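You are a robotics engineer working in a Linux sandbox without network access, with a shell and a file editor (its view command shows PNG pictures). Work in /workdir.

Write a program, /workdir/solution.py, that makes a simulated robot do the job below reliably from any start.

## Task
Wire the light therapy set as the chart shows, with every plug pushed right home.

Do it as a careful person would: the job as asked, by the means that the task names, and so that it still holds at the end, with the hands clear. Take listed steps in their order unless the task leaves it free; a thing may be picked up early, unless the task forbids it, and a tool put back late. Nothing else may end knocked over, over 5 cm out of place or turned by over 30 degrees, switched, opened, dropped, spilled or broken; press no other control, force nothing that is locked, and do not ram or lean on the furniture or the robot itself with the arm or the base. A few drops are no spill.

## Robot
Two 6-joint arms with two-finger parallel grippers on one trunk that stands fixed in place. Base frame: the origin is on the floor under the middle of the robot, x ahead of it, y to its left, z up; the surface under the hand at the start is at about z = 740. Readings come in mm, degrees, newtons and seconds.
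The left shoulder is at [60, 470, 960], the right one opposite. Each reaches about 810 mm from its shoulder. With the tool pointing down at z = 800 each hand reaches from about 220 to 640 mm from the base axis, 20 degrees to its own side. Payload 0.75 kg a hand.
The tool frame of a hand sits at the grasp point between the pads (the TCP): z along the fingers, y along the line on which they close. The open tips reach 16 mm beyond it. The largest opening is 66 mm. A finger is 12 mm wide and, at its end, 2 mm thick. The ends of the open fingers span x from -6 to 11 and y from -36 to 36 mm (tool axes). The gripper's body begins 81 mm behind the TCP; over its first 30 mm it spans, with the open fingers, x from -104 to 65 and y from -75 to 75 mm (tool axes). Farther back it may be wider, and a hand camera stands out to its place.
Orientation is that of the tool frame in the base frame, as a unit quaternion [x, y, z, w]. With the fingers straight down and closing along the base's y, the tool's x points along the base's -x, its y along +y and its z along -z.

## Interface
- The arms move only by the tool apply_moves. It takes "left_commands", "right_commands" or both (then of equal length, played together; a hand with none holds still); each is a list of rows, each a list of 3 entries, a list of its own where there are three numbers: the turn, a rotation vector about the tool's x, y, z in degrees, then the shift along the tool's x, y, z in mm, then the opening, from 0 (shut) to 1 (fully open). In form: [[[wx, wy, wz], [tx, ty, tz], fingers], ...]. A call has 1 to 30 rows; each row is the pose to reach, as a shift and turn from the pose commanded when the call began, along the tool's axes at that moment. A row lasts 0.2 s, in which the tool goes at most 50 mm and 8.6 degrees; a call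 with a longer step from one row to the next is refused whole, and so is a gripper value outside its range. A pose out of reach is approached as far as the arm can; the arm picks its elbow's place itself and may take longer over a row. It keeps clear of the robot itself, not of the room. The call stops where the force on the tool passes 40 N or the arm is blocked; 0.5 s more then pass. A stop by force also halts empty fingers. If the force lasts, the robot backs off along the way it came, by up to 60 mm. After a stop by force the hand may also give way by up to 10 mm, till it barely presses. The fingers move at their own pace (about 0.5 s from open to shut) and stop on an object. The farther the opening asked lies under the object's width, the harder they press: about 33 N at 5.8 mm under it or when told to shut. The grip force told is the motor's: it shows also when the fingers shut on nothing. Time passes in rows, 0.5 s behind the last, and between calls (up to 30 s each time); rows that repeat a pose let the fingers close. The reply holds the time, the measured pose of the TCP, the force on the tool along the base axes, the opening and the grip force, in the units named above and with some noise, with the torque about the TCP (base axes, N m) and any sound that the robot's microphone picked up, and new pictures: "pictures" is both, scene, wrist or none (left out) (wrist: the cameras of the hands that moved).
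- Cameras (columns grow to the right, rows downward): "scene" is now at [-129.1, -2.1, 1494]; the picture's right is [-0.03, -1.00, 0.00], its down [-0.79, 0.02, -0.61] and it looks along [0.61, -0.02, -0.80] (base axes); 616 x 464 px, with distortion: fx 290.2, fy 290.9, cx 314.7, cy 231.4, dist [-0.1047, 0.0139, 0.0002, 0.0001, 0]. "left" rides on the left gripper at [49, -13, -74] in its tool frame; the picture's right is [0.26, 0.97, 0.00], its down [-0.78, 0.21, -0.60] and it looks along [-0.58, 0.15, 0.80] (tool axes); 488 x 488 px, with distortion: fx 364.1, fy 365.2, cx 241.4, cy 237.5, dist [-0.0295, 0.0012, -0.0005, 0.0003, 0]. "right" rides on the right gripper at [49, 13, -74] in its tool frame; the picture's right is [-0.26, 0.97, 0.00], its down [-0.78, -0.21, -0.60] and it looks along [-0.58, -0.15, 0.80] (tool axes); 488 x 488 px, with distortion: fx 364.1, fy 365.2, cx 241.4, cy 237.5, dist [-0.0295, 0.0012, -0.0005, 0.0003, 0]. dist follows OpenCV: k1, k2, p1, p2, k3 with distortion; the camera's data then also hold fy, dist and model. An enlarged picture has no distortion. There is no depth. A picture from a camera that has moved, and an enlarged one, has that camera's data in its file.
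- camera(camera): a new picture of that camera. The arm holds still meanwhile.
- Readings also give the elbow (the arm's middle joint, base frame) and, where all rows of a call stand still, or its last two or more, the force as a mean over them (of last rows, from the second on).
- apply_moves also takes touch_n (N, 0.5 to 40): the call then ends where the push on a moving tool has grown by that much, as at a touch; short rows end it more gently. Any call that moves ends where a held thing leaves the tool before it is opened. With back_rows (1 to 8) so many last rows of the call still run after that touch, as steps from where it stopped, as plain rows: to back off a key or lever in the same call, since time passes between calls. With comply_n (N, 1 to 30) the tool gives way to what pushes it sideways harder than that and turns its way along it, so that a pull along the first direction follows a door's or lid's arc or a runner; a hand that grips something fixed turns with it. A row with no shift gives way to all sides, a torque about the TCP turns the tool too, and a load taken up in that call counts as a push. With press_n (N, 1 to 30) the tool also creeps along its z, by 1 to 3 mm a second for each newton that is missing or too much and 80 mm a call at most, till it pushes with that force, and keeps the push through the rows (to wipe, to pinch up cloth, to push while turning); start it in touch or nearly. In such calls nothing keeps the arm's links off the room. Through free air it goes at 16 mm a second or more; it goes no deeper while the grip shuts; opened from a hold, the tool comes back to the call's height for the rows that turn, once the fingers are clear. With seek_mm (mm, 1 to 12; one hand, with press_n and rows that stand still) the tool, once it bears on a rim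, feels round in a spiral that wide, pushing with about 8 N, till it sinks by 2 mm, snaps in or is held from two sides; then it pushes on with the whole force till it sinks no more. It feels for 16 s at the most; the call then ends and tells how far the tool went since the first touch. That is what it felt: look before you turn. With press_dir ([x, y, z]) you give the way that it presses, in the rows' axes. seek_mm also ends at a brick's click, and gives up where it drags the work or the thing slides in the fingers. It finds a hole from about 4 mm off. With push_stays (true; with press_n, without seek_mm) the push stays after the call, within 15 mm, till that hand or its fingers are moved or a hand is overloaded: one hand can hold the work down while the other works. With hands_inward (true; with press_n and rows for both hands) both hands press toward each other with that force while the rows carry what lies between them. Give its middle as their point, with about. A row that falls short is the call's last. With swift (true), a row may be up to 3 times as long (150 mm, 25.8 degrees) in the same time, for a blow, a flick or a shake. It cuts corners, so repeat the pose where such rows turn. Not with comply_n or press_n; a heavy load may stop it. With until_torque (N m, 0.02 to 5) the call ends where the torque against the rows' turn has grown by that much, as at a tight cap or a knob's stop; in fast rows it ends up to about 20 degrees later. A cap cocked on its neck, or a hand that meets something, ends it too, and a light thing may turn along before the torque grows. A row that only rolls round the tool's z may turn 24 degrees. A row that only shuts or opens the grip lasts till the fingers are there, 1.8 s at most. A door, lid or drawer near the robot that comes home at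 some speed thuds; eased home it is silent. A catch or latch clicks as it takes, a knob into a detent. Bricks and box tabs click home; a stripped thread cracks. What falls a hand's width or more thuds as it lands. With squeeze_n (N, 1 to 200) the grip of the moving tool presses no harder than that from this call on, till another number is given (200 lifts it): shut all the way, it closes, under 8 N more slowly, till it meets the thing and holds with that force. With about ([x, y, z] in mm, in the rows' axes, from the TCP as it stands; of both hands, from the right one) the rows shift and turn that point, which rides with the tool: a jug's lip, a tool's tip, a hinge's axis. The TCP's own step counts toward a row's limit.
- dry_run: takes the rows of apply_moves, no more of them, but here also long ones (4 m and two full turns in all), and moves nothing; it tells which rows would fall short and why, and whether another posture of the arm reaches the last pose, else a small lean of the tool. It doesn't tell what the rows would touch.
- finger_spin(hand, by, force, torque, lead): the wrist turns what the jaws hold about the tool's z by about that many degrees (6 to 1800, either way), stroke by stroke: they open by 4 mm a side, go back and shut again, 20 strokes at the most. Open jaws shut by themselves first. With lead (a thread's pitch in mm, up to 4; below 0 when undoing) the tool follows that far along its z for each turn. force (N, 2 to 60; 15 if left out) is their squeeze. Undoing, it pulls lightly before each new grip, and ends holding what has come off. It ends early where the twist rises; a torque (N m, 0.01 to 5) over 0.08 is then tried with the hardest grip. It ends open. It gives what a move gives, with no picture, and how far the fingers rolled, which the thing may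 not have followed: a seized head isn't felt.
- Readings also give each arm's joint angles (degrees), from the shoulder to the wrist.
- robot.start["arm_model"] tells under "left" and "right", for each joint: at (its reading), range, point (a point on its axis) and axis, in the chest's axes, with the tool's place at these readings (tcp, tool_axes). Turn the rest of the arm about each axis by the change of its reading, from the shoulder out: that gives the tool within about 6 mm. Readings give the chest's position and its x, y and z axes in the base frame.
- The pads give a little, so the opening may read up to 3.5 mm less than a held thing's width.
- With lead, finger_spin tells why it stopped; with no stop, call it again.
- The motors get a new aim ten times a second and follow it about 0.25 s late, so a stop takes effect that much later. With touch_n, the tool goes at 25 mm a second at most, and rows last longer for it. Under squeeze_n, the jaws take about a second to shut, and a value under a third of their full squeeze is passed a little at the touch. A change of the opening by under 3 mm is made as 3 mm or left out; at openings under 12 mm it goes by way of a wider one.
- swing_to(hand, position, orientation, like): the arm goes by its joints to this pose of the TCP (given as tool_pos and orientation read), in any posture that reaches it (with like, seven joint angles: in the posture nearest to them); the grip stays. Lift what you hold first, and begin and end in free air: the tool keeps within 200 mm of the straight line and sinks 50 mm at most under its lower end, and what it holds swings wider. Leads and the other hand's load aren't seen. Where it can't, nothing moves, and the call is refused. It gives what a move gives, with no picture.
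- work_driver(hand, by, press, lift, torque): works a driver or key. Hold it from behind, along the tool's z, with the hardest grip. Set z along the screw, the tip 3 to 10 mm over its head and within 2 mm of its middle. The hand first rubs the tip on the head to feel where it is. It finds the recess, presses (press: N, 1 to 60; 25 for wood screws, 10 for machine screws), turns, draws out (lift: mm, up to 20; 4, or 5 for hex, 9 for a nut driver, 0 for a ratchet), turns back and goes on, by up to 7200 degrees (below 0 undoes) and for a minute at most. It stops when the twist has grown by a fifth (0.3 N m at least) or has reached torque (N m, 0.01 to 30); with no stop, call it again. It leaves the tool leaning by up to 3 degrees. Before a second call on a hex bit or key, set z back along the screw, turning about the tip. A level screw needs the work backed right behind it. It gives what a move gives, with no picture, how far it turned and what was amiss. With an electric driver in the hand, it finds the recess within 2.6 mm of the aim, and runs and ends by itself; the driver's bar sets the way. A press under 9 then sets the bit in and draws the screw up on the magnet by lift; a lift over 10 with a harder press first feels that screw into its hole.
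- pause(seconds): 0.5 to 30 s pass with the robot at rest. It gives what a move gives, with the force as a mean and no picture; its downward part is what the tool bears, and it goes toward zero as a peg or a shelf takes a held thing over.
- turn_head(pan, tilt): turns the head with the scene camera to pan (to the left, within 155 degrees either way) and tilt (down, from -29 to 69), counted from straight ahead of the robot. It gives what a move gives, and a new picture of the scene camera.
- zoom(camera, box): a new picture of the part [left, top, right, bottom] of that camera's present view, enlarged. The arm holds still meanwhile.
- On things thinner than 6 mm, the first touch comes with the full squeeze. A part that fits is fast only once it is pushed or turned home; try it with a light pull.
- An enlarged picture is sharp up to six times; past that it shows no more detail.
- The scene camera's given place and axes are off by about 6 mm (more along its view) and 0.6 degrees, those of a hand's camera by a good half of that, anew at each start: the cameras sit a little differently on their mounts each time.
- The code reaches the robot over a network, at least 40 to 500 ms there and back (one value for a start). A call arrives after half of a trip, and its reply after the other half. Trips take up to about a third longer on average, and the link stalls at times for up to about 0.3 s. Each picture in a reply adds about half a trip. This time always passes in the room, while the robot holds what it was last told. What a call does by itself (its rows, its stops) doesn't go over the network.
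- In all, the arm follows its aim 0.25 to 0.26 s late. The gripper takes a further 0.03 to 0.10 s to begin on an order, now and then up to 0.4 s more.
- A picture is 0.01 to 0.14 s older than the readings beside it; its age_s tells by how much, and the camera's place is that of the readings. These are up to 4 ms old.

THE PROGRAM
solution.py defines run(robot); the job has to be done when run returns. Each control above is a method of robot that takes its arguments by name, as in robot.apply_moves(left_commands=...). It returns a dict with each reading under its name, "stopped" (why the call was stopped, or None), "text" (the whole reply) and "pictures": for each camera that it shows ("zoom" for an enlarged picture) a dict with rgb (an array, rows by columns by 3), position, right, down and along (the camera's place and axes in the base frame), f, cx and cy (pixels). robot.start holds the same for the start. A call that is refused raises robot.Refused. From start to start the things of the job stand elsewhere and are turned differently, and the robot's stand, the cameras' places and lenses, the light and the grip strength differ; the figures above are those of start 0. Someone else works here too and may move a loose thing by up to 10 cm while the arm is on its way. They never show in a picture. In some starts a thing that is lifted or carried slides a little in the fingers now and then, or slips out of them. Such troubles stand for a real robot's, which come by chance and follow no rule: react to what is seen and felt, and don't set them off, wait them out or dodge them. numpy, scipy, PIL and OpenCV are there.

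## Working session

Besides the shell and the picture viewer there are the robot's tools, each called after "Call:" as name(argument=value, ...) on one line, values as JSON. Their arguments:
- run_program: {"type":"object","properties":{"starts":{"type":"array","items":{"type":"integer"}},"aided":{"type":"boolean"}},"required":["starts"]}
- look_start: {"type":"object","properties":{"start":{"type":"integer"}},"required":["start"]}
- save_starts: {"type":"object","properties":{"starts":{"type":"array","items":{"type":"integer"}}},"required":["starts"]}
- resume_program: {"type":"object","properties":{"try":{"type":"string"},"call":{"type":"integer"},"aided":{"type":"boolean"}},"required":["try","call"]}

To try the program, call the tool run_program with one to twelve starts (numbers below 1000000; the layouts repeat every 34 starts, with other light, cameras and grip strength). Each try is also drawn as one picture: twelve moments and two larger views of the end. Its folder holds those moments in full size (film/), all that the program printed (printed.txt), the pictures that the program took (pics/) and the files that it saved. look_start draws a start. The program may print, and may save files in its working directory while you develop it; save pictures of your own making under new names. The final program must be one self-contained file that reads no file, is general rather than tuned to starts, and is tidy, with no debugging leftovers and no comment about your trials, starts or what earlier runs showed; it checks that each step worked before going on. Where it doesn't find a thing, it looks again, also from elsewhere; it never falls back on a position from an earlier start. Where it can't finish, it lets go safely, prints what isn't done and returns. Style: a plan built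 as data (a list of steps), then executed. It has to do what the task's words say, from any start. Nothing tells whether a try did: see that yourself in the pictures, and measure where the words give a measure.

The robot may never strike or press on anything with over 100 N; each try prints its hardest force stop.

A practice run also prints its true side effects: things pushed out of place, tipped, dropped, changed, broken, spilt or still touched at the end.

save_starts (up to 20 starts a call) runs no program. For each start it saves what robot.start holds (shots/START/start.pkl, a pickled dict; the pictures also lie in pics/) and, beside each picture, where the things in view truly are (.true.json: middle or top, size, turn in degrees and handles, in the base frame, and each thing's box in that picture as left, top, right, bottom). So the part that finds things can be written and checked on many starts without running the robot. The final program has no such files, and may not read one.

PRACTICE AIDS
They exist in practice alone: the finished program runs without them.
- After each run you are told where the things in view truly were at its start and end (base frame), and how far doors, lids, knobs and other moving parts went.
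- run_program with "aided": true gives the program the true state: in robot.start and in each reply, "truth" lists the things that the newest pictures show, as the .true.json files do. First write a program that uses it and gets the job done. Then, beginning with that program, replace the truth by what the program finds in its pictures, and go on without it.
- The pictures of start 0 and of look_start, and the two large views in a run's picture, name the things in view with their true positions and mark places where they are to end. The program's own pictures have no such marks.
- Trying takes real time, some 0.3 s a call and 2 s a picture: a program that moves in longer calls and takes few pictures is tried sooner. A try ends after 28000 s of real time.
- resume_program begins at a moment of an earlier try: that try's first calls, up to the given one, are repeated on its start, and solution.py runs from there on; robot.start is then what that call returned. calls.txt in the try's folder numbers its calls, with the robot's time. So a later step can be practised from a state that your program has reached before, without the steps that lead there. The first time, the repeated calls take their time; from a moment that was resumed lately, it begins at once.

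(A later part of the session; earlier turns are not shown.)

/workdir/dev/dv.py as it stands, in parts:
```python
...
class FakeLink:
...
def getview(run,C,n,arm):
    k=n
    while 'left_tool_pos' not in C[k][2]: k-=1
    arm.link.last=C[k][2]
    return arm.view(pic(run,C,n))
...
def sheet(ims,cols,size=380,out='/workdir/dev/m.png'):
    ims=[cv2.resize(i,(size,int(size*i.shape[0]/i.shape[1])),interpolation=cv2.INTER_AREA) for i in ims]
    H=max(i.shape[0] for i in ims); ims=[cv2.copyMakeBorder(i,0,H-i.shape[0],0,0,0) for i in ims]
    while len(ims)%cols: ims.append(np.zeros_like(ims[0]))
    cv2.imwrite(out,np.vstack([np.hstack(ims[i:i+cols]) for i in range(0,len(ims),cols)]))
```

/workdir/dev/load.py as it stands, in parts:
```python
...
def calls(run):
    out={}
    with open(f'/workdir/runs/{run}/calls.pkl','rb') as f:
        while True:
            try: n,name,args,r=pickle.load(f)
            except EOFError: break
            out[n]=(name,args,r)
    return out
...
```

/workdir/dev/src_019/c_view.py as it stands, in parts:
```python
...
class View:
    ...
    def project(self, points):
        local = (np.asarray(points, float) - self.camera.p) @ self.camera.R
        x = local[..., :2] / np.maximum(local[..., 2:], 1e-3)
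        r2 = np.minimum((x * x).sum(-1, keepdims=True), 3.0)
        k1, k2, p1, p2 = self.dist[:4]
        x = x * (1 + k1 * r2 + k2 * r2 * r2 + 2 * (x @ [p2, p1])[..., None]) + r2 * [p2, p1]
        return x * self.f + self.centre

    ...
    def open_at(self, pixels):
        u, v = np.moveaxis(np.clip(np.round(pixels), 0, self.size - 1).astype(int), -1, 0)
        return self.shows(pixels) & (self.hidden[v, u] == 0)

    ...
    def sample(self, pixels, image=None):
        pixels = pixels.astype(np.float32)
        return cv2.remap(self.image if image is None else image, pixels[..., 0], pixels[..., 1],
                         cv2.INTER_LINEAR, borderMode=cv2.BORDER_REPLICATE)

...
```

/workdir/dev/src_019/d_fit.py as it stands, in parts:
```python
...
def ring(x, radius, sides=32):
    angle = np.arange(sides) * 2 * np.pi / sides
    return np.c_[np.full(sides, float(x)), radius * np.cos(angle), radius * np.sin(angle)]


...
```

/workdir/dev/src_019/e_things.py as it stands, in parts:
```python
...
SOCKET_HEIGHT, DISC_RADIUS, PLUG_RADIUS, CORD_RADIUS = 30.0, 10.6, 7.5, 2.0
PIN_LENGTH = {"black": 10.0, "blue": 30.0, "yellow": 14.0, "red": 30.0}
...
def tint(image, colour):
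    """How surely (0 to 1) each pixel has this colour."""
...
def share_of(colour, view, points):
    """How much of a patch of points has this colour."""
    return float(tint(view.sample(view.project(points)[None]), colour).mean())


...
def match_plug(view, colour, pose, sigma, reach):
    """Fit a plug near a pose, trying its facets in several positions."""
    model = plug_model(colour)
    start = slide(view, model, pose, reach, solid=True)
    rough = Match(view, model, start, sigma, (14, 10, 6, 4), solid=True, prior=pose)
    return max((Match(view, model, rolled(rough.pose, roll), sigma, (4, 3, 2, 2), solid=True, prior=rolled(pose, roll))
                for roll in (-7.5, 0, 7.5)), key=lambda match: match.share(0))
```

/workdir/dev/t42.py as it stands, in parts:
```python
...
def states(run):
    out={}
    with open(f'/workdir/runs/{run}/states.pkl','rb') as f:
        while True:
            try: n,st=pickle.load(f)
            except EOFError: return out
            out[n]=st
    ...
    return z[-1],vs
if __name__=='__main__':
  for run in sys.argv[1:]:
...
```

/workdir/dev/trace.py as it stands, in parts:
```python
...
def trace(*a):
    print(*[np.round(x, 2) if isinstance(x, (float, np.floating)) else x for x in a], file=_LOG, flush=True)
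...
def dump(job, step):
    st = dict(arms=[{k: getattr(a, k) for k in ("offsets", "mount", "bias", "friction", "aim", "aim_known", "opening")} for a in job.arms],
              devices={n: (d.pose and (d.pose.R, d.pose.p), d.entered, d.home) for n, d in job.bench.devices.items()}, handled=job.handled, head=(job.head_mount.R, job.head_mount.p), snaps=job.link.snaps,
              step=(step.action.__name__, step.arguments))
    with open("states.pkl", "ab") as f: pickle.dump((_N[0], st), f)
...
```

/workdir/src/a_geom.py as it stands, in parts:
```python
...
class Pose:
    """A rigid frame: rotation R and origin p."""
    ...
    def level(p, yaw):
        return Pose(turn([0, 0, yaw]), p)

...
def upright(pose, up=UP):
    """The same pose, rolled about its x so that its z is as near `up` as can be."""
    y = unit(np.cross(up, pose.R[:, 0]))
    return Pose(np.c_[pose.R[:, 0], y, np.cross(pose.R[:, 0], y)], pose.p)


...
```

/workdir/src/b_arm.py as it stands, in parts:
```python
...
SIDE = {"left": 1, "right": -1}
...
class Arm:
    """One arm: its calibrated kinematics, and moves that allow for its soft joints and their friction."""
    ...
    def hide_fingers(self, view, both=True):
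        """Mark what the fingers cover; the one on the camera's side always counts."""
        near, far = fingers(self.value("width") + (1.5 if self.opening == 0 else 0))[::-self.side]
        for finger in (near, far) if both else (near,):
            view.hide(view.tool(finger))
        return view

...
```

```bash
cd /workdir && cat > dev/t64.py <<'E'
"""hover cases -> dev/hover.pkl"""
from t42 import *
import glob
ZONE=np.vstack([ring(x,PLUG_RADIUS+2,24)[1:12] for x in range(-28,-5,2)]+[[(x,y,-5) for x in range(-24,-9,2) for y in (-13,-11,11,13)]])
out=[]
for d in sorted(glob.glob('/workdir/runs/019*')+glob.glob('/workdir/runs/023*')):
    run=d.split('/')[-1]; C=calls(run); S=states(run); link=FakeLink(int(run.split('start')[1])%34); A={n:Arm(link,n) for n in SIDE}
    st=S[max(S)]
    for a,s in zip(A.values(),st['arms']): a.offsets,a.mount=s['offsets'],s['mount']
    L=open(d+'/trace.txt').read().split('\n')
    for i,l in enumerate(L):
        if l.startswith('STEP'): colour=(re.findall(r"'([\w ]+)'",l)+[0,0])[1]; step=int(l.split()[-2])
        m=re.match(r'\s+leads (\d+) (\w+)',l)
        if m: n,h=int(m[1]),m[2]
        if l.startswith(('way','ferry')): yaw=float(l.split(']')[1].split()[0])
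        if l.startswith('hover') and not (run=='023_start63' and n>400):
            p=np.array(re.findall(r'\[(.*?)\]',l)[2].split(),float); A[h].opening=50
            v=A[h].hide_fingers(getview(run,C,n+1,A[h]))
            m=match_plug(v,colour,Pose.level(p,yaw),(8,8,6,8,3,12),15); plug=upright(m.pose)
            px=v.project(plug(ZONE)); op=v.open_at(px)
            sh={c:round(float((tint(v.sample(px[None]),c)[0]*op).mean()),3) for c in PIN_LENGTH if c!=colour}
            nxt=[x[:60] for x in L[i+1:i+22] if x.startswith(('shut','SETBACK'))][:1]
            out.append((run,n+1,h,colour,plug.R,plug.p,sh,nxt,step))
            if max(sh.values())>0.005: print(run,n+1,colour,sh,round(op.mean(),2),nxt)
pickle.dump(out,open('/workdir/dev/hover.pkl','wb')); print(len(out))
E
cd dev && time python3 t64.py
```

```text
019_start0 63 black {'blue': 0.009, 'yellow': 0.0, 'red': 0.0} 1.0 ['shut 13.7 [ 2.04 -0.    0.85]']
019_start0 135 blue {'black': 0.199, 'yellow': 0.0, 'red': 0.0} 1.0 ['shut 13.4 [ 1.81  0.   -0.21]']
019_start0 157 blue {'black': 0.088, 'yellow': 0.0, 'red': 0.0} 1.0 ['shut 13.4 [-0.1   0.    1.34]']
019_start0 201 blue {'black': 0.006, 'yellow': 0.0, 'red': 0.0} 1.0 ['shut 13.4 [0.28 0.   0.51]']
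019_start0 244 yellow {'black': 0.058, 'blue': 0.0, 'red': 0.0} 1.0 ['shut 13.4 [ 1.35 -0.    0.06]']
019_start0 284 yellow {'black': 0.03, 'blue': 0.0, 'red': 0.0} 1.0 ['shut 13.4 [-0.18  0.    0.56]']
019_start0 337 red {'black': 0.335, 'blue': 0.0, 'yellow': 0.005} 1.0 ['shut 13.4 [ 1.53  0.   -0.14]']
019_start0 359 red {'black': 0.022, 'blue': 0.0, 'yellow': 0.0} 1.0 ['shut 13.7 [ 0.12 -0.    0.81]']
019_start0 400 red {'black': 0.086, 'blue': 0.0, 'yellow': 0.0} 1.0 ['shut 13.4 [ 2.18  0.   -0.16]']
019_start10 131 blue {'black': 0.159, 'yellow': 0.0, 'red': 0.0} 1.0 ['shut 13.5 [-0.42 -0.    0.71]']
019_start10 153 blue {'black': 0.032, 'yellow': 0.0, 'red': 0.0} 1.0 ['shut 13.5 [-0.71  0.    1.06]']
019_start10 200 blue {'black': 0.006, 'yellow': 0.0, 'red': 0.0} 1.0 ['shut 13.5 [ 1.19  0.   -0.46]']
019_start10 262 yellow {'black': 0.17, 'blue': 0.0, 'red': 0.0} 1.0 ['shut 13.5 [1.72 0.   0.4 ]']
019_start10 299 yellow {'black': 0.037, 'blue': 0.0, 'red': 0.0} 1.0 ['shut 13.5 [1.69 0.   0.32]']
019_start10 339 red {'black': 0.229, 'blue': 0.0, 'yellow': 0.0} 1.0 ['shut 13.5 [0.09 0.   0.  ]']
019_start10 406 red {'black': 0.179, 'blue': 0.0, 'yellow': 0.0} 1.0 ['shut 13.5 [ 0.81 -0.    0.36]']
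019_start11 63 black {'blue': 0.008, 'yellow': 0.0, 'red': 0.0} 1.0 ['shut 13.4 [ 1.41 -0.    0.16]']
019_start11 136 blue {'black': 0.142, 'yellow': 0.0, 'red': 0.0} 1.0 ['shut 13.4 [ 0.97  0.   -0.13]']
019_start11 158 blue {'black': 0.016, 'yellow': 0.0, 'red': 0.0} 1.0 ['shut 13.4 [0.16 0.   0.65]']
019_start11 200 blue {'black': 0.059, 'yellow': 0.0, 'red': 0.0} 1.0 ['shut 13.4 [ 0.47 -0.    0.91]']
019_start11 243 yellow {'black': 0.176, 'blue': 0.0, 'red': 0.0} 1.0 ['shut 13.6 [-0.2   0.    0.32]']
019_start11 281 yellow {'black': 0.024, 'blue': 0.0, 'red': 0.0} 1.0 ['shut 13.4 [-0.03  0.   -0.08]']
019_start11 317 red {'black': 0.051, 'blue': 0.0, 'yellow': 0.0} 1.0 ['shut 13.4 [ 1.42 -0.    0.4 ]']
019_start11 339 red {'black': 0.011, 'blue': 0.0, 'yellow': 0.0} 1.0 ['shut 13.6 [ 0.35 -0.    0.6 ]']
019_start11 384 red {'black': 0.091, 'blue': 0.0, 'yellow': 0.0} 1.0 ['shut 13.4 [-0.12  0.    0.91]']
019_start14 151 blue {'black': 0.063, 'yellow': 0.0, 'red': 0.0} 1.0 ['shut 13.5 [0.68 0.   0.28]']
019_start14 173 blue {'black': 0.072, 'yellow': 0.0, 'red': 0.0} 1.0 ['shut 13.5 [-0.04 -0.    0.42]']
019_start14 215 blue {'black': 0.067, 'yellow': 0.0, 'red': 0.0} 1.0 ['shut 13.5 [ 0.92  0.   -0.12]']
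019_start14 257 yellow {'black': 0.03, 'blue': 0.0, 'red': 0.0} 1.0 ['shut 13.5 [ 0.81 -0.   -0.04]']
019_start14 294 yellow {'black': 0.054, 'blue': 0.0, 'red': 0.0} 1.0 ['shut 13.5 [ 2.98  0.   -0.09]']
019_start14 329 red {'black': 0.017, 'blue': 0.0, 'yellow': 0.0} 1.0 ['shut 13.5 [-0.21 -0.    0.17]']
019_start14 394 red {'black': 0.052, 'blue': 0.0, 'yellow': 0.0} 1.0 ['shut 13.5 [ 2.95 -0.    0.05]']
019_start15 61 black {'blue': 0.008, 'yellow': 0.0, 'red': 0.0} 1.0 ['shut 13.4 [ 0.15 -0.    0.58]']
019_start15 133 blue {'black': 0.163, 'yellow': 0.0, 'red': 0.0} 1.0 ['shut 13.4 [0.83 0.   0.67]']
019_start15 155 blue {'black': 0.203, 'yellow': 0.0, 'red': 0.0} 1.0 ['shut 13.6 [ 0.68  0.   -0.31]']
019_start15 199 blue {'black': 0.089, 'yellow': 0.0, 'red': 0.0} 1.0 ['shut 13.6 [ 0.68 -0.   -0.11]']
019_start15 247 yellow {'black': 0.026, 'blue': 0.0, 'red': 0.0} 1.0 ['shut 13.4 [0.09 0.   0.36]']
019_start15 289 yellow {'black': 0.077, 'blue': 0.0, 'red': 0.0} 1.0 ['shut 13.4 [1.57 0.   0.31]']
019_start15 324 red {'black': 0.231, 'blue': 0.0, 'yellow': 0.0} 1.0 ['shut 13.4 [ 0.93  0.   -0.15]']
019_start15 346 red {'black': 0.025, 'blue': 0.0, 'yellow': 0.0} 1.0 ['shut 13.6 [ 0.03 -0.    0.76]']
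019_start15 388 red {'black': 0.163, 'blue': 0.076, 'yellow': 0.001} 1.0 ['shut 13.8 [2.3  0.   0.71]']
019_start17 129 blue {'black': 0.2, 'yellow': 0.0, 'red': 0.0} 1.0 ['shut 13.6 [0.33 0.   0.15]']
019_start17 151 blue {'black': 0.13, 'yellow': 0.0, 'red': 0.0} 1.0 ['shut 13.6 [-0.66  0.    0.5 ]']
019_start17 196 blue {'black': 0.155, 'yellow': 0.0, 'red': 0.0} 1.0 ['shut 13.6 [-0.23 -0.   -0.48]']
019_start17 282 yellow {'black': 0.077, 'blue': 0.0, 'red': 0.0} 1.0 ['shut 13.4 [ 0.33 -0.    0.8 ]']
019_start17 321 red {'black': 0.056, 'blue': 0.071, 'yellow': 0.0} 1.0 ['shut 13.6 [ 2.25 -0.    1.94]']
019_start17 345 red {'black': 0.015, 'blue': 0.0, 'yellow': 0.0} 1.0 ['shut 13.4 [ 0.13 -0.    0.66]']
019_start17 392 red {'black': 0.061, 'blue': 0.084, 'yellow': 0.001} 1.0 ['shut 6.8 [4.17 0.   1.76]']
019_start17 412 red {'black': 0.137, 'blue': 0.0, 'yellow': 0.003} 1.0 ['shut 13.6 [1.16 0.   0.28]']
019_start19 132 blue {'black': 0.164, 'yellow': 0.0, 'red': 0.0} 1.0 ['shut 13.4 [ 0.38  0.   -0.45]']
019_start19 154 blue {'black': 0.11, 'yellow': 0.0, 'red': 0.0} 1.0 ['shut 13.4 [0.03 0.   0.55]']
019_start19 196 blue {'black': 0.089, 'yellow': 0.0, 'red': 0.0} 1.0 ['shut 13.4 [ 0.88 -0.   -0.19]']
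019_start19 241 yellow {'black': 0.04, 'blue': 0.0, 'red': 0.0} 1.0 ['shut 13.4 [ 0.82 -0.   -0.51]']
019_start19 278 yellow {'black': 0.086, 'blue': 0.0, 'red': 0.0} 1.0 ['shut 13.4 [ 0.39  0.   -0.16]']
019_start19 339 red {'black': 0.041, 'blue': 0.069, 'yellow': 0.0} 1.0 ['shut 13.4 [ 2.32 -0.    1.3 ]']
019_start19 363 red {'black': 0.008, 'blue': 0.0, 'yellow': 0.0} 1.0 ['shut 13.4 [ 0.34 -0.   -0.56]']
019_start19 404 red {'black': 0.138, 'blue': 0.0, 'yellow': 0.0} 1.0 ['shut 13.7 [ 1.41  0.   -0.71]']
019_start2 130 blue {'black': 0.093, 'yellow': 0.0, 'red': 0.0} 1.0 ['shut 13.6 [0.57 0.   0.2 ]']
019_start2 152 blue {'black': 0.163, 'yellow': 0.0, 'red': 0.0} 1.0 ['shut 13.6 [-0.92  0.    1.48]']
019_start2 203 blue {'black': 0.108, 'yellow': 0.0, 'red': 0.0} 1.0 ['shut 13.6 [ 0.35  0.   -0.27]']
019_start2 281 yellow {'black': 0.016, 'blue': 0.0, 'red': 0.0} 1.0 ['shut 13.6 [ 1.56  0.   -0.33]']
019_start2 403 red {'black': 0.027, 'blue': 0.113, 'yellow': 0.0} 1.0 ['shut 13.6 [ 1.59 -0.   -0.21]']
019_start21 130 blue {'black': 0.149, 'yellow': 0.0, 'red': 0.0} 1.0 ['shut 13.5 [ 1.66 -0.   -0.1 ]']
019_start21 152 blue {'black': 0.013, 'yellow': 0.0, 'red': 0.0} 1.0 ['shut 13.9 [ 0.44 -0.    0.09]']
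019_start21 201 blue {'black': 0.123, 'yellow': 0.0, 'red': 0.0} 1.0 ['shut 13.9 [-0.52 -0.   -0.06]']
019_start21 247 yellow {'black': 0.015, 'blue': 0.0, 'red': 0.0} 1.0 ['shut 13.5 [ 0.8  -0.    0.48]']
019_start21 287 yellow {'black': 0.085, 'blue': 0.0, 'red': 0.0} 1.0 ['shut 13.5 [ 0.48 -0.   -0.04]']
019_start21 390 red {'black': 0.035, 'blue': 0.0, 'yellow': 0.0} 1.0 ['shut 13.5 [0.25 0.   0.62]']
019_start4 128 blue {'black': 0.091, 'yellow': 0.0, 'red': 0.0} 1.0 ['shut 13.6 [2.41 0.   0.48]']
019_start4 150 blue {'black': 0.136, 'yellow': 0.0, 'red': 0.0} 1.0 ['shut 13.6 [-1.57 -0.   -0.15]']
019_start4 192 blue {'black': 0.081, 'yellow': 0.0, 'red': 0.0} 1.0 ['shut 13.6 [ 0.14 -0.   -0.34]']
019_start4 241 yellow {'black': 0.009, 'blue': 0.0, 'red': 0.0} 1.0 ['shut 13.6 [-0.56  0.   -0.21]']
019_start4 400 red {'black': 0.047, 'blue': 0.276, 'yellow': 0.0} 1.0 ['SETBACK the red plug has moved']
019_start4 411 red {'black': 0.058, 'blue': 0.198, 'yellow': 0.0} 1.0 ['shut 13.6 [-0.29  0.    0.53]']
019_start6 150 blue {'black': 0.067, 'yellow': 0.0, 'red': 0.0} 1.0 ['shut 13.4 [0.31 0.   0.39]']
019_start6 172 blue {'black': 0.254, 'yellow': 0.0, 'red': 0.0} 1.0 ['shut 13.6 [ 0.1  -0.    0.13]']
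019_start6 216 blue {'black': 0.027, 'yellow': 0.0, 'red': 0.0} 1.0 ['shut 13.6 [-0.42 -0.   -0.99]']
019_start6 258 yellow {'black': 0.073, 'blue': 0.0, 'red': 0.0} 1.0 ['shut 13.4 [ 1.45 -0.    0.7 ]']
019_start6 299 yellow {'black': 0.014, 'blue': 0.017, 'red': 0.0} 1.0 ['shut 13.5 [2.25 0.   0.92]']
019_start6 333 red {'black': 0.098, 'blue': 0.0, 'yellow': 0.0} 1.0 ['shut 13.5 [ 0.19  0.   -0.27]']
019_start6 398 red {'black': 0.031, 'blue': 0.0, 'yellow': 0.0} 1.0 ['shut 13.6 [ 1.75 -0.   -0.31]']
019_start7 131 blue {'black': 0.218, 'yellow': 0.0, 'red': 0.0} 1.0 ['shut 13.4 [ 1.84 -0.   -0.02]']
019_start7 153 blue {'black': 0.202, 'yellow': 0.0, 'red': 0.0} 1.0 ['shut 13.6 [-1.09 -0.    0.94]']
019_start7 238 yellow {'black': 0.035, 'blue': 0.0, 'red': 0.0} 1.0 ['shut 13.4 [ 2.28 -0.    0.04]']
019_start7 276 yellow {'black': 0.074, 'blue': 0.0, 'red': 0.0} 1.0 ['shut 13.4 [-0.44  0.    0.02]']
019_start7 312 red {'black': 0.14, 'blue': 0.131, 'yellow': 0.0} 1.0 ['shut 13.7 [ 2.07 -0.    0.85]']
019_start7 336 red {'black': 0.033, 'blue': 0.0, 'yellow': 0.0} 1.0 ['shut 13.6 [ 0.46 -0.    0.37]']
019_start7 381 red {'black': 0.049, 'blue': 0.0, 'yellow': 0.0} 1.0 ['shut 13.6 [-0.17  0.    0.33]']
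023_start42 135 blue {'black': 0.096, 'yellow': 0.0, 'red': 0.0} 1.0 ['shut 13.7 [-0.85 -0.   -0.21]']
023_start42 157 blue {'black': 0.09, 'yellow': 0.0, 'red': 0.0} 1.0 ["SETBACK the blue plug lies out of this grip's reach"]
023_start42 166 blue {'black': 0.116, 'yellow': 0.0, 'red': 0.0} 1.0 ["SETBACK the blue plug lies out of this grip's reach"]
023_start42 191 blue {'black': 0.07, 'yellow': 0.0, 'red': 0.0} 1.0 ['shut 13.5 [ 0.62 -0.   -1.15]']
023_start42 213 blue {'black': 0.083, 'yellow': 0.0, 'red': 0.0} 1.0 ['shut 13.5 [ 1.84  0.   -0.36]']
023_start42 258 blue {'black': 0.023, 'yellow': 0.0, 'red': 0.0} 1.0 ['shut 13.7 [ 0.17 -0.    0.68]']
023_start42 303 yellow {'black': 0.017, 'blue': 0.0, 'red': 0.0} 1.0 ['shut 13.5 [ 1.17  0.   -0.1 ]']
023_start42 348 yellow {'black': 0.011, 'blue': 0.0, 'red': 0.0} 1.0 ['shut 13.7 [ 0.1   0.   -0.44]']
023_start42 450 red {'black': 0.023, 'blue': 0.0, 'yellow': 0.0} 1.0 ['shut 13.5 [-0.29 -0.   -0.42]']
023_start47 138 blue {'black': 0.284, 'yellow': 0.0, 'red': 0.0} 1.0 ['shut 13.3 [ 1.34  0.   -0.24]']
023_start47 160 blue {'black': 0.083, 'yellow': 0.0, 'red': 0.0} 1.0 ['shut 13.3 [0.95 0.   0.19]']
023_start47 206 blue {'black': 0.012, 'yellow': 0.0, 'red': 0.0} 1.0 ['shut 13.3 [-0.22 -0.    1.06]']
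023_start47 251 yellow {'black': 0.248, 'blue': 0.0, 'red': 0.0} 1.0 ['shut 13.3 [ 0.83 -0.   -0.21]']
023_start47 291 yellow {'black': 0.239, 'blue': 0.018, 'red': 0.0} 1.0 ['shut 13.3 [0.59 0.   0.7 ]']
023_start47 333 red {'black': 0.019, 'blue': 0.0, 'yellow': 0.0} 1.0 ['shut 13.3 [-1.45 -0.    0.15]']
023_start47 355 red {'black': 0.131, 'blue': 0.0, 'yellow': 0.0} 1.0 ['shut 13.3 [ 0.14 -0.    0.71]']
023_start47 403 red {'black': 0.202, 'blue': 0.0, 'yellow': 0.0} 1.0 ['shut 13.3 [-0.2  -0.   -0.41]']
023_start54 59 black {'blue': 0.019, 'yellow': 0.0, 'red': 0.0} 1.0 ['shut 13.3 [ 0.05 -0.    0.49]']
023_start54 137 blue {'black': 0.172, 'yellow': 0.0, 'red': 0.0} 1.0 ['shut 13.3 [1.39 0.   0.7 ]']
023_start54 159 blue {'black': 0.131, 'yellow': 0.0, 'red': 0.0} 1.0 ['shut 13.7 [0.09 0.   0.59]']
023_start54 210 blue {'black': 0.098, 'yellow': 0.0, 'red': 0.0} 1.0 ['shut 13.5 [ 1.24  0.   -0.37]']
023_start54 262 yellow {'black': 0.026, 'blue': 0.0, 'red': 0.0} 1.0 ['shut 13.3 [0.39 0.   0.53]']
023_start54 303 yellow {'black': 0.007, 'blue': 0.0, 'red': 0.0} 1.0 ['shut 13.3 [ 1.    0.   -0.81]']
023_start54 344 red {'black': 0.246, 'blue': 0.109, 'yellow': 0.0} 1.0 ['shut 13.7 [0.63 0.   0.49]']
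023_start54 414 red {'black': 0.017, 'blue': 0.0, 'yellow': 0.0} 1.0 ['shut 13.3 [ 0.07  0.   -0.05]']
023_start56 140 blue {'black': 0.093, 'yellow': 0.0, 'red': 0.0} 1.0 ['shut 13.3 [ 1.41 -0.    0.33]']
023_start56 162 blue {'black': 0.043, 'yellow': 0.0, 'red': 0.0} 1.0 ['shut 13.6 [ 0.78 -0.    0.31]']
023_start56 260 yellow {'black': 0.021, 'blue': 0.0, 'red': 0.0} 1.0 ['shut 13.3 [1.27 0.   0.62]']
023_start56 300 yellow {'black': 0.024, 'blue': 0.03, 'red': 0.0} 1.0 ['shut 13.6 [2.32 0.   0.32]']
023_start56 406 red {'black': 0.009, 'blue': 0.0, 'yellow': 0.0} 1.0 ['shut 13.6 [ 2.83  0.   -0.07]']
023_start57 142 blue {'black': 0.116, 'yellow': 0.0, 'red': 0.0} 1.0 ['shut 13.5 [ 1.5   0.   -0.27]']
023_start57 164 blue {'black': 0.103, 'yellow': 0.0, 'red': 0.0} 1.0 ['shut 13.5 [ 0.56 -0.   -0.83]']
023_start57 208 blue {'black': 0.035, 'yellow': 0.0, 'red': 0.0} 1.0 ['shut 13.5 [ 1.52 -0.   -1.26]']
023_start57 254 yellow {'black': 0.076, 'blue': 0.0, 'red': 0.0} 1.0 ['shut 13.5 [ 0.88  0.   -0.12]']
023_start57 337 red {'black': 0.054, 'blue': 0.0, 'yellow': 0.0} 1.0 ['shut 13.5 [ 1.07  0.   -0.24]']
023_start58 142 blue {'black': 0.111, 'yellow': 0.0, 'red': 0.0} 1.0 ['shut 13.3 [0.27 0.   0.26]']
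023_start58 165 blue {'black': 0.128, 'yellow': 0.0, 'red': 0.0} 1.0 ['shut 13.6 [-0.54  0.    1.29]']
023_start58 222 blue {'black': 0.038, 'yellow': 0.0, 'red': 0.0} 1.0 ['shut 13.3 [-0.15 -0.    1.37]']
023_start58 269 yellow {'black': 0.109, 'blue': 0.0, 'red': 0.0} 1.0 ['shut 13.3 [ 1.01  0.   -0.24]']
023_start58 312 yellow {'black': 0.067, 'blue': 0.0, 'red': 0.0} 1.0 ['shut 13.3 [ 1.46  0.   -0.18]']
023_start58 369 red {'black': 0.262, 'blue': 0.0, 'yellow': 0.003} 1.0 ['shut 13.6 [ 0.68 -0.    0.27]']
023_start58 391 red {'black': 0.007, 'blue': 0.0, 'yellow': 0.0} 1.0 ['shut 13.6 [-0.87  0.    1.14]']
023_start58 442 red {'black': 0.094, 'blue': 0.0, 'yellow': 0.0} 1.0 ['shut 13.3 [ 1.51 -0.    1.04]']
023_start59 141 blue {'black': 0.078, 'yellow': 0.0, 'red': 0.0} 1.0 ['shut 13.3 [ 0.39 -0.    0.44]']
023_start59 164 blue {'black': 0.139, 'yellow': 0.0, 'red': 0.0} 1.0 ['shut 13.3 [-0.85  0.    0.35]']
023_start59 213 blue {'black': 0.055, 'yellow': 0.0, 'red': 0.0} 1.0 ['shut 13.3 [ 1.69  0.   -0.16]']
023_start59 260 yellow {'black': 0.035, 'blue': 0.0, 'red': 0.0} 1.0 ['shut 13.3 [ 0.81  0.   -0.36]']
023_start59 282 yellow {'black': 0.036, 'blue': 0.0, 'red': 0.0} 1.0 ['shut 13.7 [-1.38  0.    0.76]']
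023_start59 400 red {'black': 0.083, 'blue': 0.215, 'yellow': 0.0} 1.0 ['shut 14.8 [ 1.91 -0.    2.46]']
023_start59 424 red {'black': 0.095, 'blue': 0.184, 'yellow': 0.0} 1.0 ['shut 13.3 [ 0.66 -0.    0.41]']
023_start59 468 red {'black': 0.002, 'blue': 0.0, 'yellow': 0.152} 1.0 ['shut 13.7 [-1.48  0.    0.54]']
023_start59 492 red {'black': 0.058, 'blue': 0.0, 'yellow': 0.108} 1.0 ['shut 13.3 [ 0.71 -0.   -0.85]']
023_start60 138 blue {'black': 0.126, 'yellow': 0.0, 'red': 0.0} 1.0 ['shut 13.3 [0.86 0.   0.7 ]']
023_start60 160 blue {'black': 0.092, 'yellow': 0.0, 'red': 0.0} 1.0 ['shut 13.6 [ 0.29 -0.   -1.06]']
023_start60 205 blue {'black': 0.029, 'yellow': 0.0, 'red': 0.0} 1.0 ['shut 13.6 [3.11 0.   0.54]']
023_start60 252 yellow {'black': 0.075, 'blue': 0.0, 'red': 0.0} 1.0 ['shut 13.6 [-1.79  0.    0.89]']
023_start60 292 yellow {'black': 0.012, 'blue': 0.0, 'red': 0.0} 1.0 ['shut 13.3 [1.91 0.   0.62]']
023_start60 335 red {'black': 0.018, 'blue': 0.0, 'yellow': 0.0} 1.0 ['shut 13.6 [-0.24  0.   -0.23]']
023_start60 357 red {'black': 0.021, 'blue': 0.0, 'yellow': 0.0} 1.0 ['shut 13.6 [ 0.43 -0.    1.15]']
023_start60 403 red {'black': 0.048, 'blue': 0.0, 'yellow': 0.0} 1.0 ['shut 13.6 [ 1.6  -0.    0.33]']
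023_start63 141 blue {'black': 0.171, 'yellow': 0.0, 'red': 0.0} 1.0 ['shut 13.4 [ 1.34  0.   -0.49]']
023_start63 163 blue {'black': 0.044, 'yellow': 0.0, 'red': 0.0} 1.0 ['shut 13.4 [ 1.25 -0.    0.12]']
023_start63 210 blue {'black': 0.036, 'yellow': 0.0, 'red': 0.0} 1.0 ['shut 13.4 [1.76 0.   1.45]']
023_start63 258 yellow {'black': 0.088, 'blue': 0.0, 'red': 0.0} 1.0 ['shut 13.4 [0.98 0.   0.41]']
023_start63 305 yellow {'black': 0.065, 'blue': 0.0, 'red': 0.0} 1.0 ['shut 13.4 [ 0.92 -0.   -0.54]']
023_start63 343 red {'black': 0.031, 'blue': 0.0, 'yellow': 0.0} 1.0 ['shut 13.4 [ 1.84 -0.   -0.06]']
023_start63 365 red {'black': 0.012, 'blue': 0.0, 'yellow': 0.0} 1.0 ['SETBACK something lies under the fingers']
023_start63 378 red {'black': 0.006, 'blue': 0.0, 'yellow': 0.0} 1.0 ['SETBACK something lies under the fingers']
023_start64 141 blue {'black': 0.132, 'yellow': 0.0, 'red': 0.0} 1.0 ['shut 13.4 [0.57 0.   0.14]']
023_start64 163 blue {'black': 0.072, 'yellow': 0.0, 'red': 0.0} 1.0 ['shut 13.6 [-0.18  0.    1.16]']
023_start64 210 blue {'black': 0.062, 'yellow': 0.0, 'red': 0.0} 1.0 ['shut 13.4 [ 1.08  0.   -0.14]']
023_start64 273 yellow {'black': 0.174, 'blue': 0.0, 'red': 0.0} 1.0 ['shut 13.4 [ 1.6   0.   -0.07]']
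023_start64 354 red {'black': 0.174, 'blue': 0.0, 'yellow': 0.0} 1.0 ['shut 13.4 [ 2.25 -0.    0.09]']
023_start64 424 red {'black': 0.032, 'blue': 0.02, 'yellow': 0.0} 1.0 ['shut 13.4 [ 0.73 -0.   -0.06]']
023_start65 141 blue {'black': 0.096, 'yellow': 0.0, 'red': 0.0} 1.0 ['shut 13.4 [ 0.77  0.   -0.72]']
023_start65 163 blue {'black': 0.142, 'yellow': 0.0, 'red': 0.0} 1.0 ['shut 13.4 [ 2.36  0.   -0.27]']
023_start65 215 blue {'black': 0.084, 'yellow': 0.0, 'red': 0.0} 1.0 ['shut 13.7 [0.11 0.   0.5 ]']
023_start65 260 yellow {'black': 0.038, 'blue': 0.0, 'red': 0.0} 1.0 ['shut 13.4 [-0.57  0.   -0.12]']
023_start65 380 red {'black': 0.082, 'blue': 0.0, 'yellow': 0.0} 1.0 ['shut 13.4 [ 0.74 -0.   -1.07]']
023_start65 402 red {'black': 0.026, 'blue': 0.0, 'yellow': 0.0} 1.0 ['shut 13.7 [-0.06 -0.    0.14]']
023_start65 449 red {'black': 0.052, 'blue': 0.0, 'yellow': 0.0} 1.0 ['shut 13.4 [1.01 0.   0.05]']
023_start66 63 black {'blue': 0.013, 'yellow': 0.0, 'red': 0.0} 1.0 ['shut 13.5 [ 1.66 -0.    0.48]']
023_start66 102 black {'blue': 0.02, 'yellow': 0.0, 'red': 0.0} 1.0 ['shut 13.5 [ 0.28 -0.    0.89]']
023_start66 159 blue {'black': 0.061, 'yellow': 0.0, 'red': 0.0} 1.0 ['shut 13.5 [1.09 0.   0.56]']
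023_start66 181 blue {'black': 0.31, 'yellow': 0.0, 'red': 0.0} 1.0 ['shut 13.7 [0.92 0.   1.44]']
023_start66 228 blue {'black': 0.116, 'yellow': 0.0, 'red': 0.0} 1.0 ['shut 13.7 [ 1.42 -0.    0.35]']
023_start66 275 yellow {'black': 0.03, 'blue': 0.0, 'red': 0.0} 1.0 ['shut 13.7 [ 2.75 -0.    0.37]']
023_start66 314 yellow {'black': 0.019, 'blue': 0.055, 'red': 0.0} 1.0 ['shut 13.5 [1.12 0.   0.92]']
023_start66 359 red {'black': 0.141, 'blue': 0.07, 'yellow': 0.0} 1.0 ['shut 13.7 [ 1.04 -0.   -0.79]']
023_start66 431 red {'black': 0.069, 'blue': 0.055, 'yellow': 0.0} 1.0 ['shut 13.7 [-1.2   0.    0.03]']
251
real	0m11.494s
user	0m10.960s
sys	0m0.504s
```

```bash
cd /workdir/dev && cat > t65.py <<'E'
from t42 import *
H=pickle.load(open('/workdir/dev/hover.pkl','rb')); cache={}
def case(k):
    run,n,h,colour,R,p,sh,nxt,step=H[k]
    if run not in cache:
        C=calls(run); S=states(run); link=FakeLink(int(run.split('start')[1])%34); A={n:Arm(link,n) for n in SIDE}; st=S[max(S)]
        for a,s in zip(A.values(),st['arms']): a.offsets,a.mount=s['offsets'],s['mount']
        cache[run]=C,A,S
    C,A,S=cache[run]; A[h].opening=50
    return A[h].hide_fingers(getview(run,C,n,A[h])),Pose(R,p),colour,run,n
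if __name__=='__main__':
    ims=[]; tops=[]
    for k,x in enumerate(H):
        v,plug,colour,run,n=case(k)
        top=plug([(x,y,PLUG_RADIUS+1) for x in range(-26,-3) for y in (-3,0,3)])
        if colour!='black': tops.append((round(share_of('black',v,top),2),run,n,colour))
        s=max(val for c,val in x[6].items() if c!='black')
        if s>0.028:
            u=v.project(plug([-14,0,0])).astype(int); im=np.pad(v.image[...,::-1].astype(np.uint8),((90,90),(90,90),(0,0)))[u[1]:u[1]+180,u[0]:u[0]+180].copy()
            cv2.putText(im,f"{k} {run[9:]} {s:.2f}",(2,12),0,.45,(255,255,255),1); ims.append(im)
    print(sorted(tops)[-6:]); sheet(ims,6,220)
E
python3 t65.py
```

```text
[(0.01, '023_start60', 292, 'yellow'), (0.01, '023_start66', 314, 'yellow'), (0.05, '023_start59', 400, 'red'), (0.06, '019_start2', 403, 'red'), (0.06, '019_start4', 400, 'red'), (0.06, '019_start4', 411, 'red')]
```

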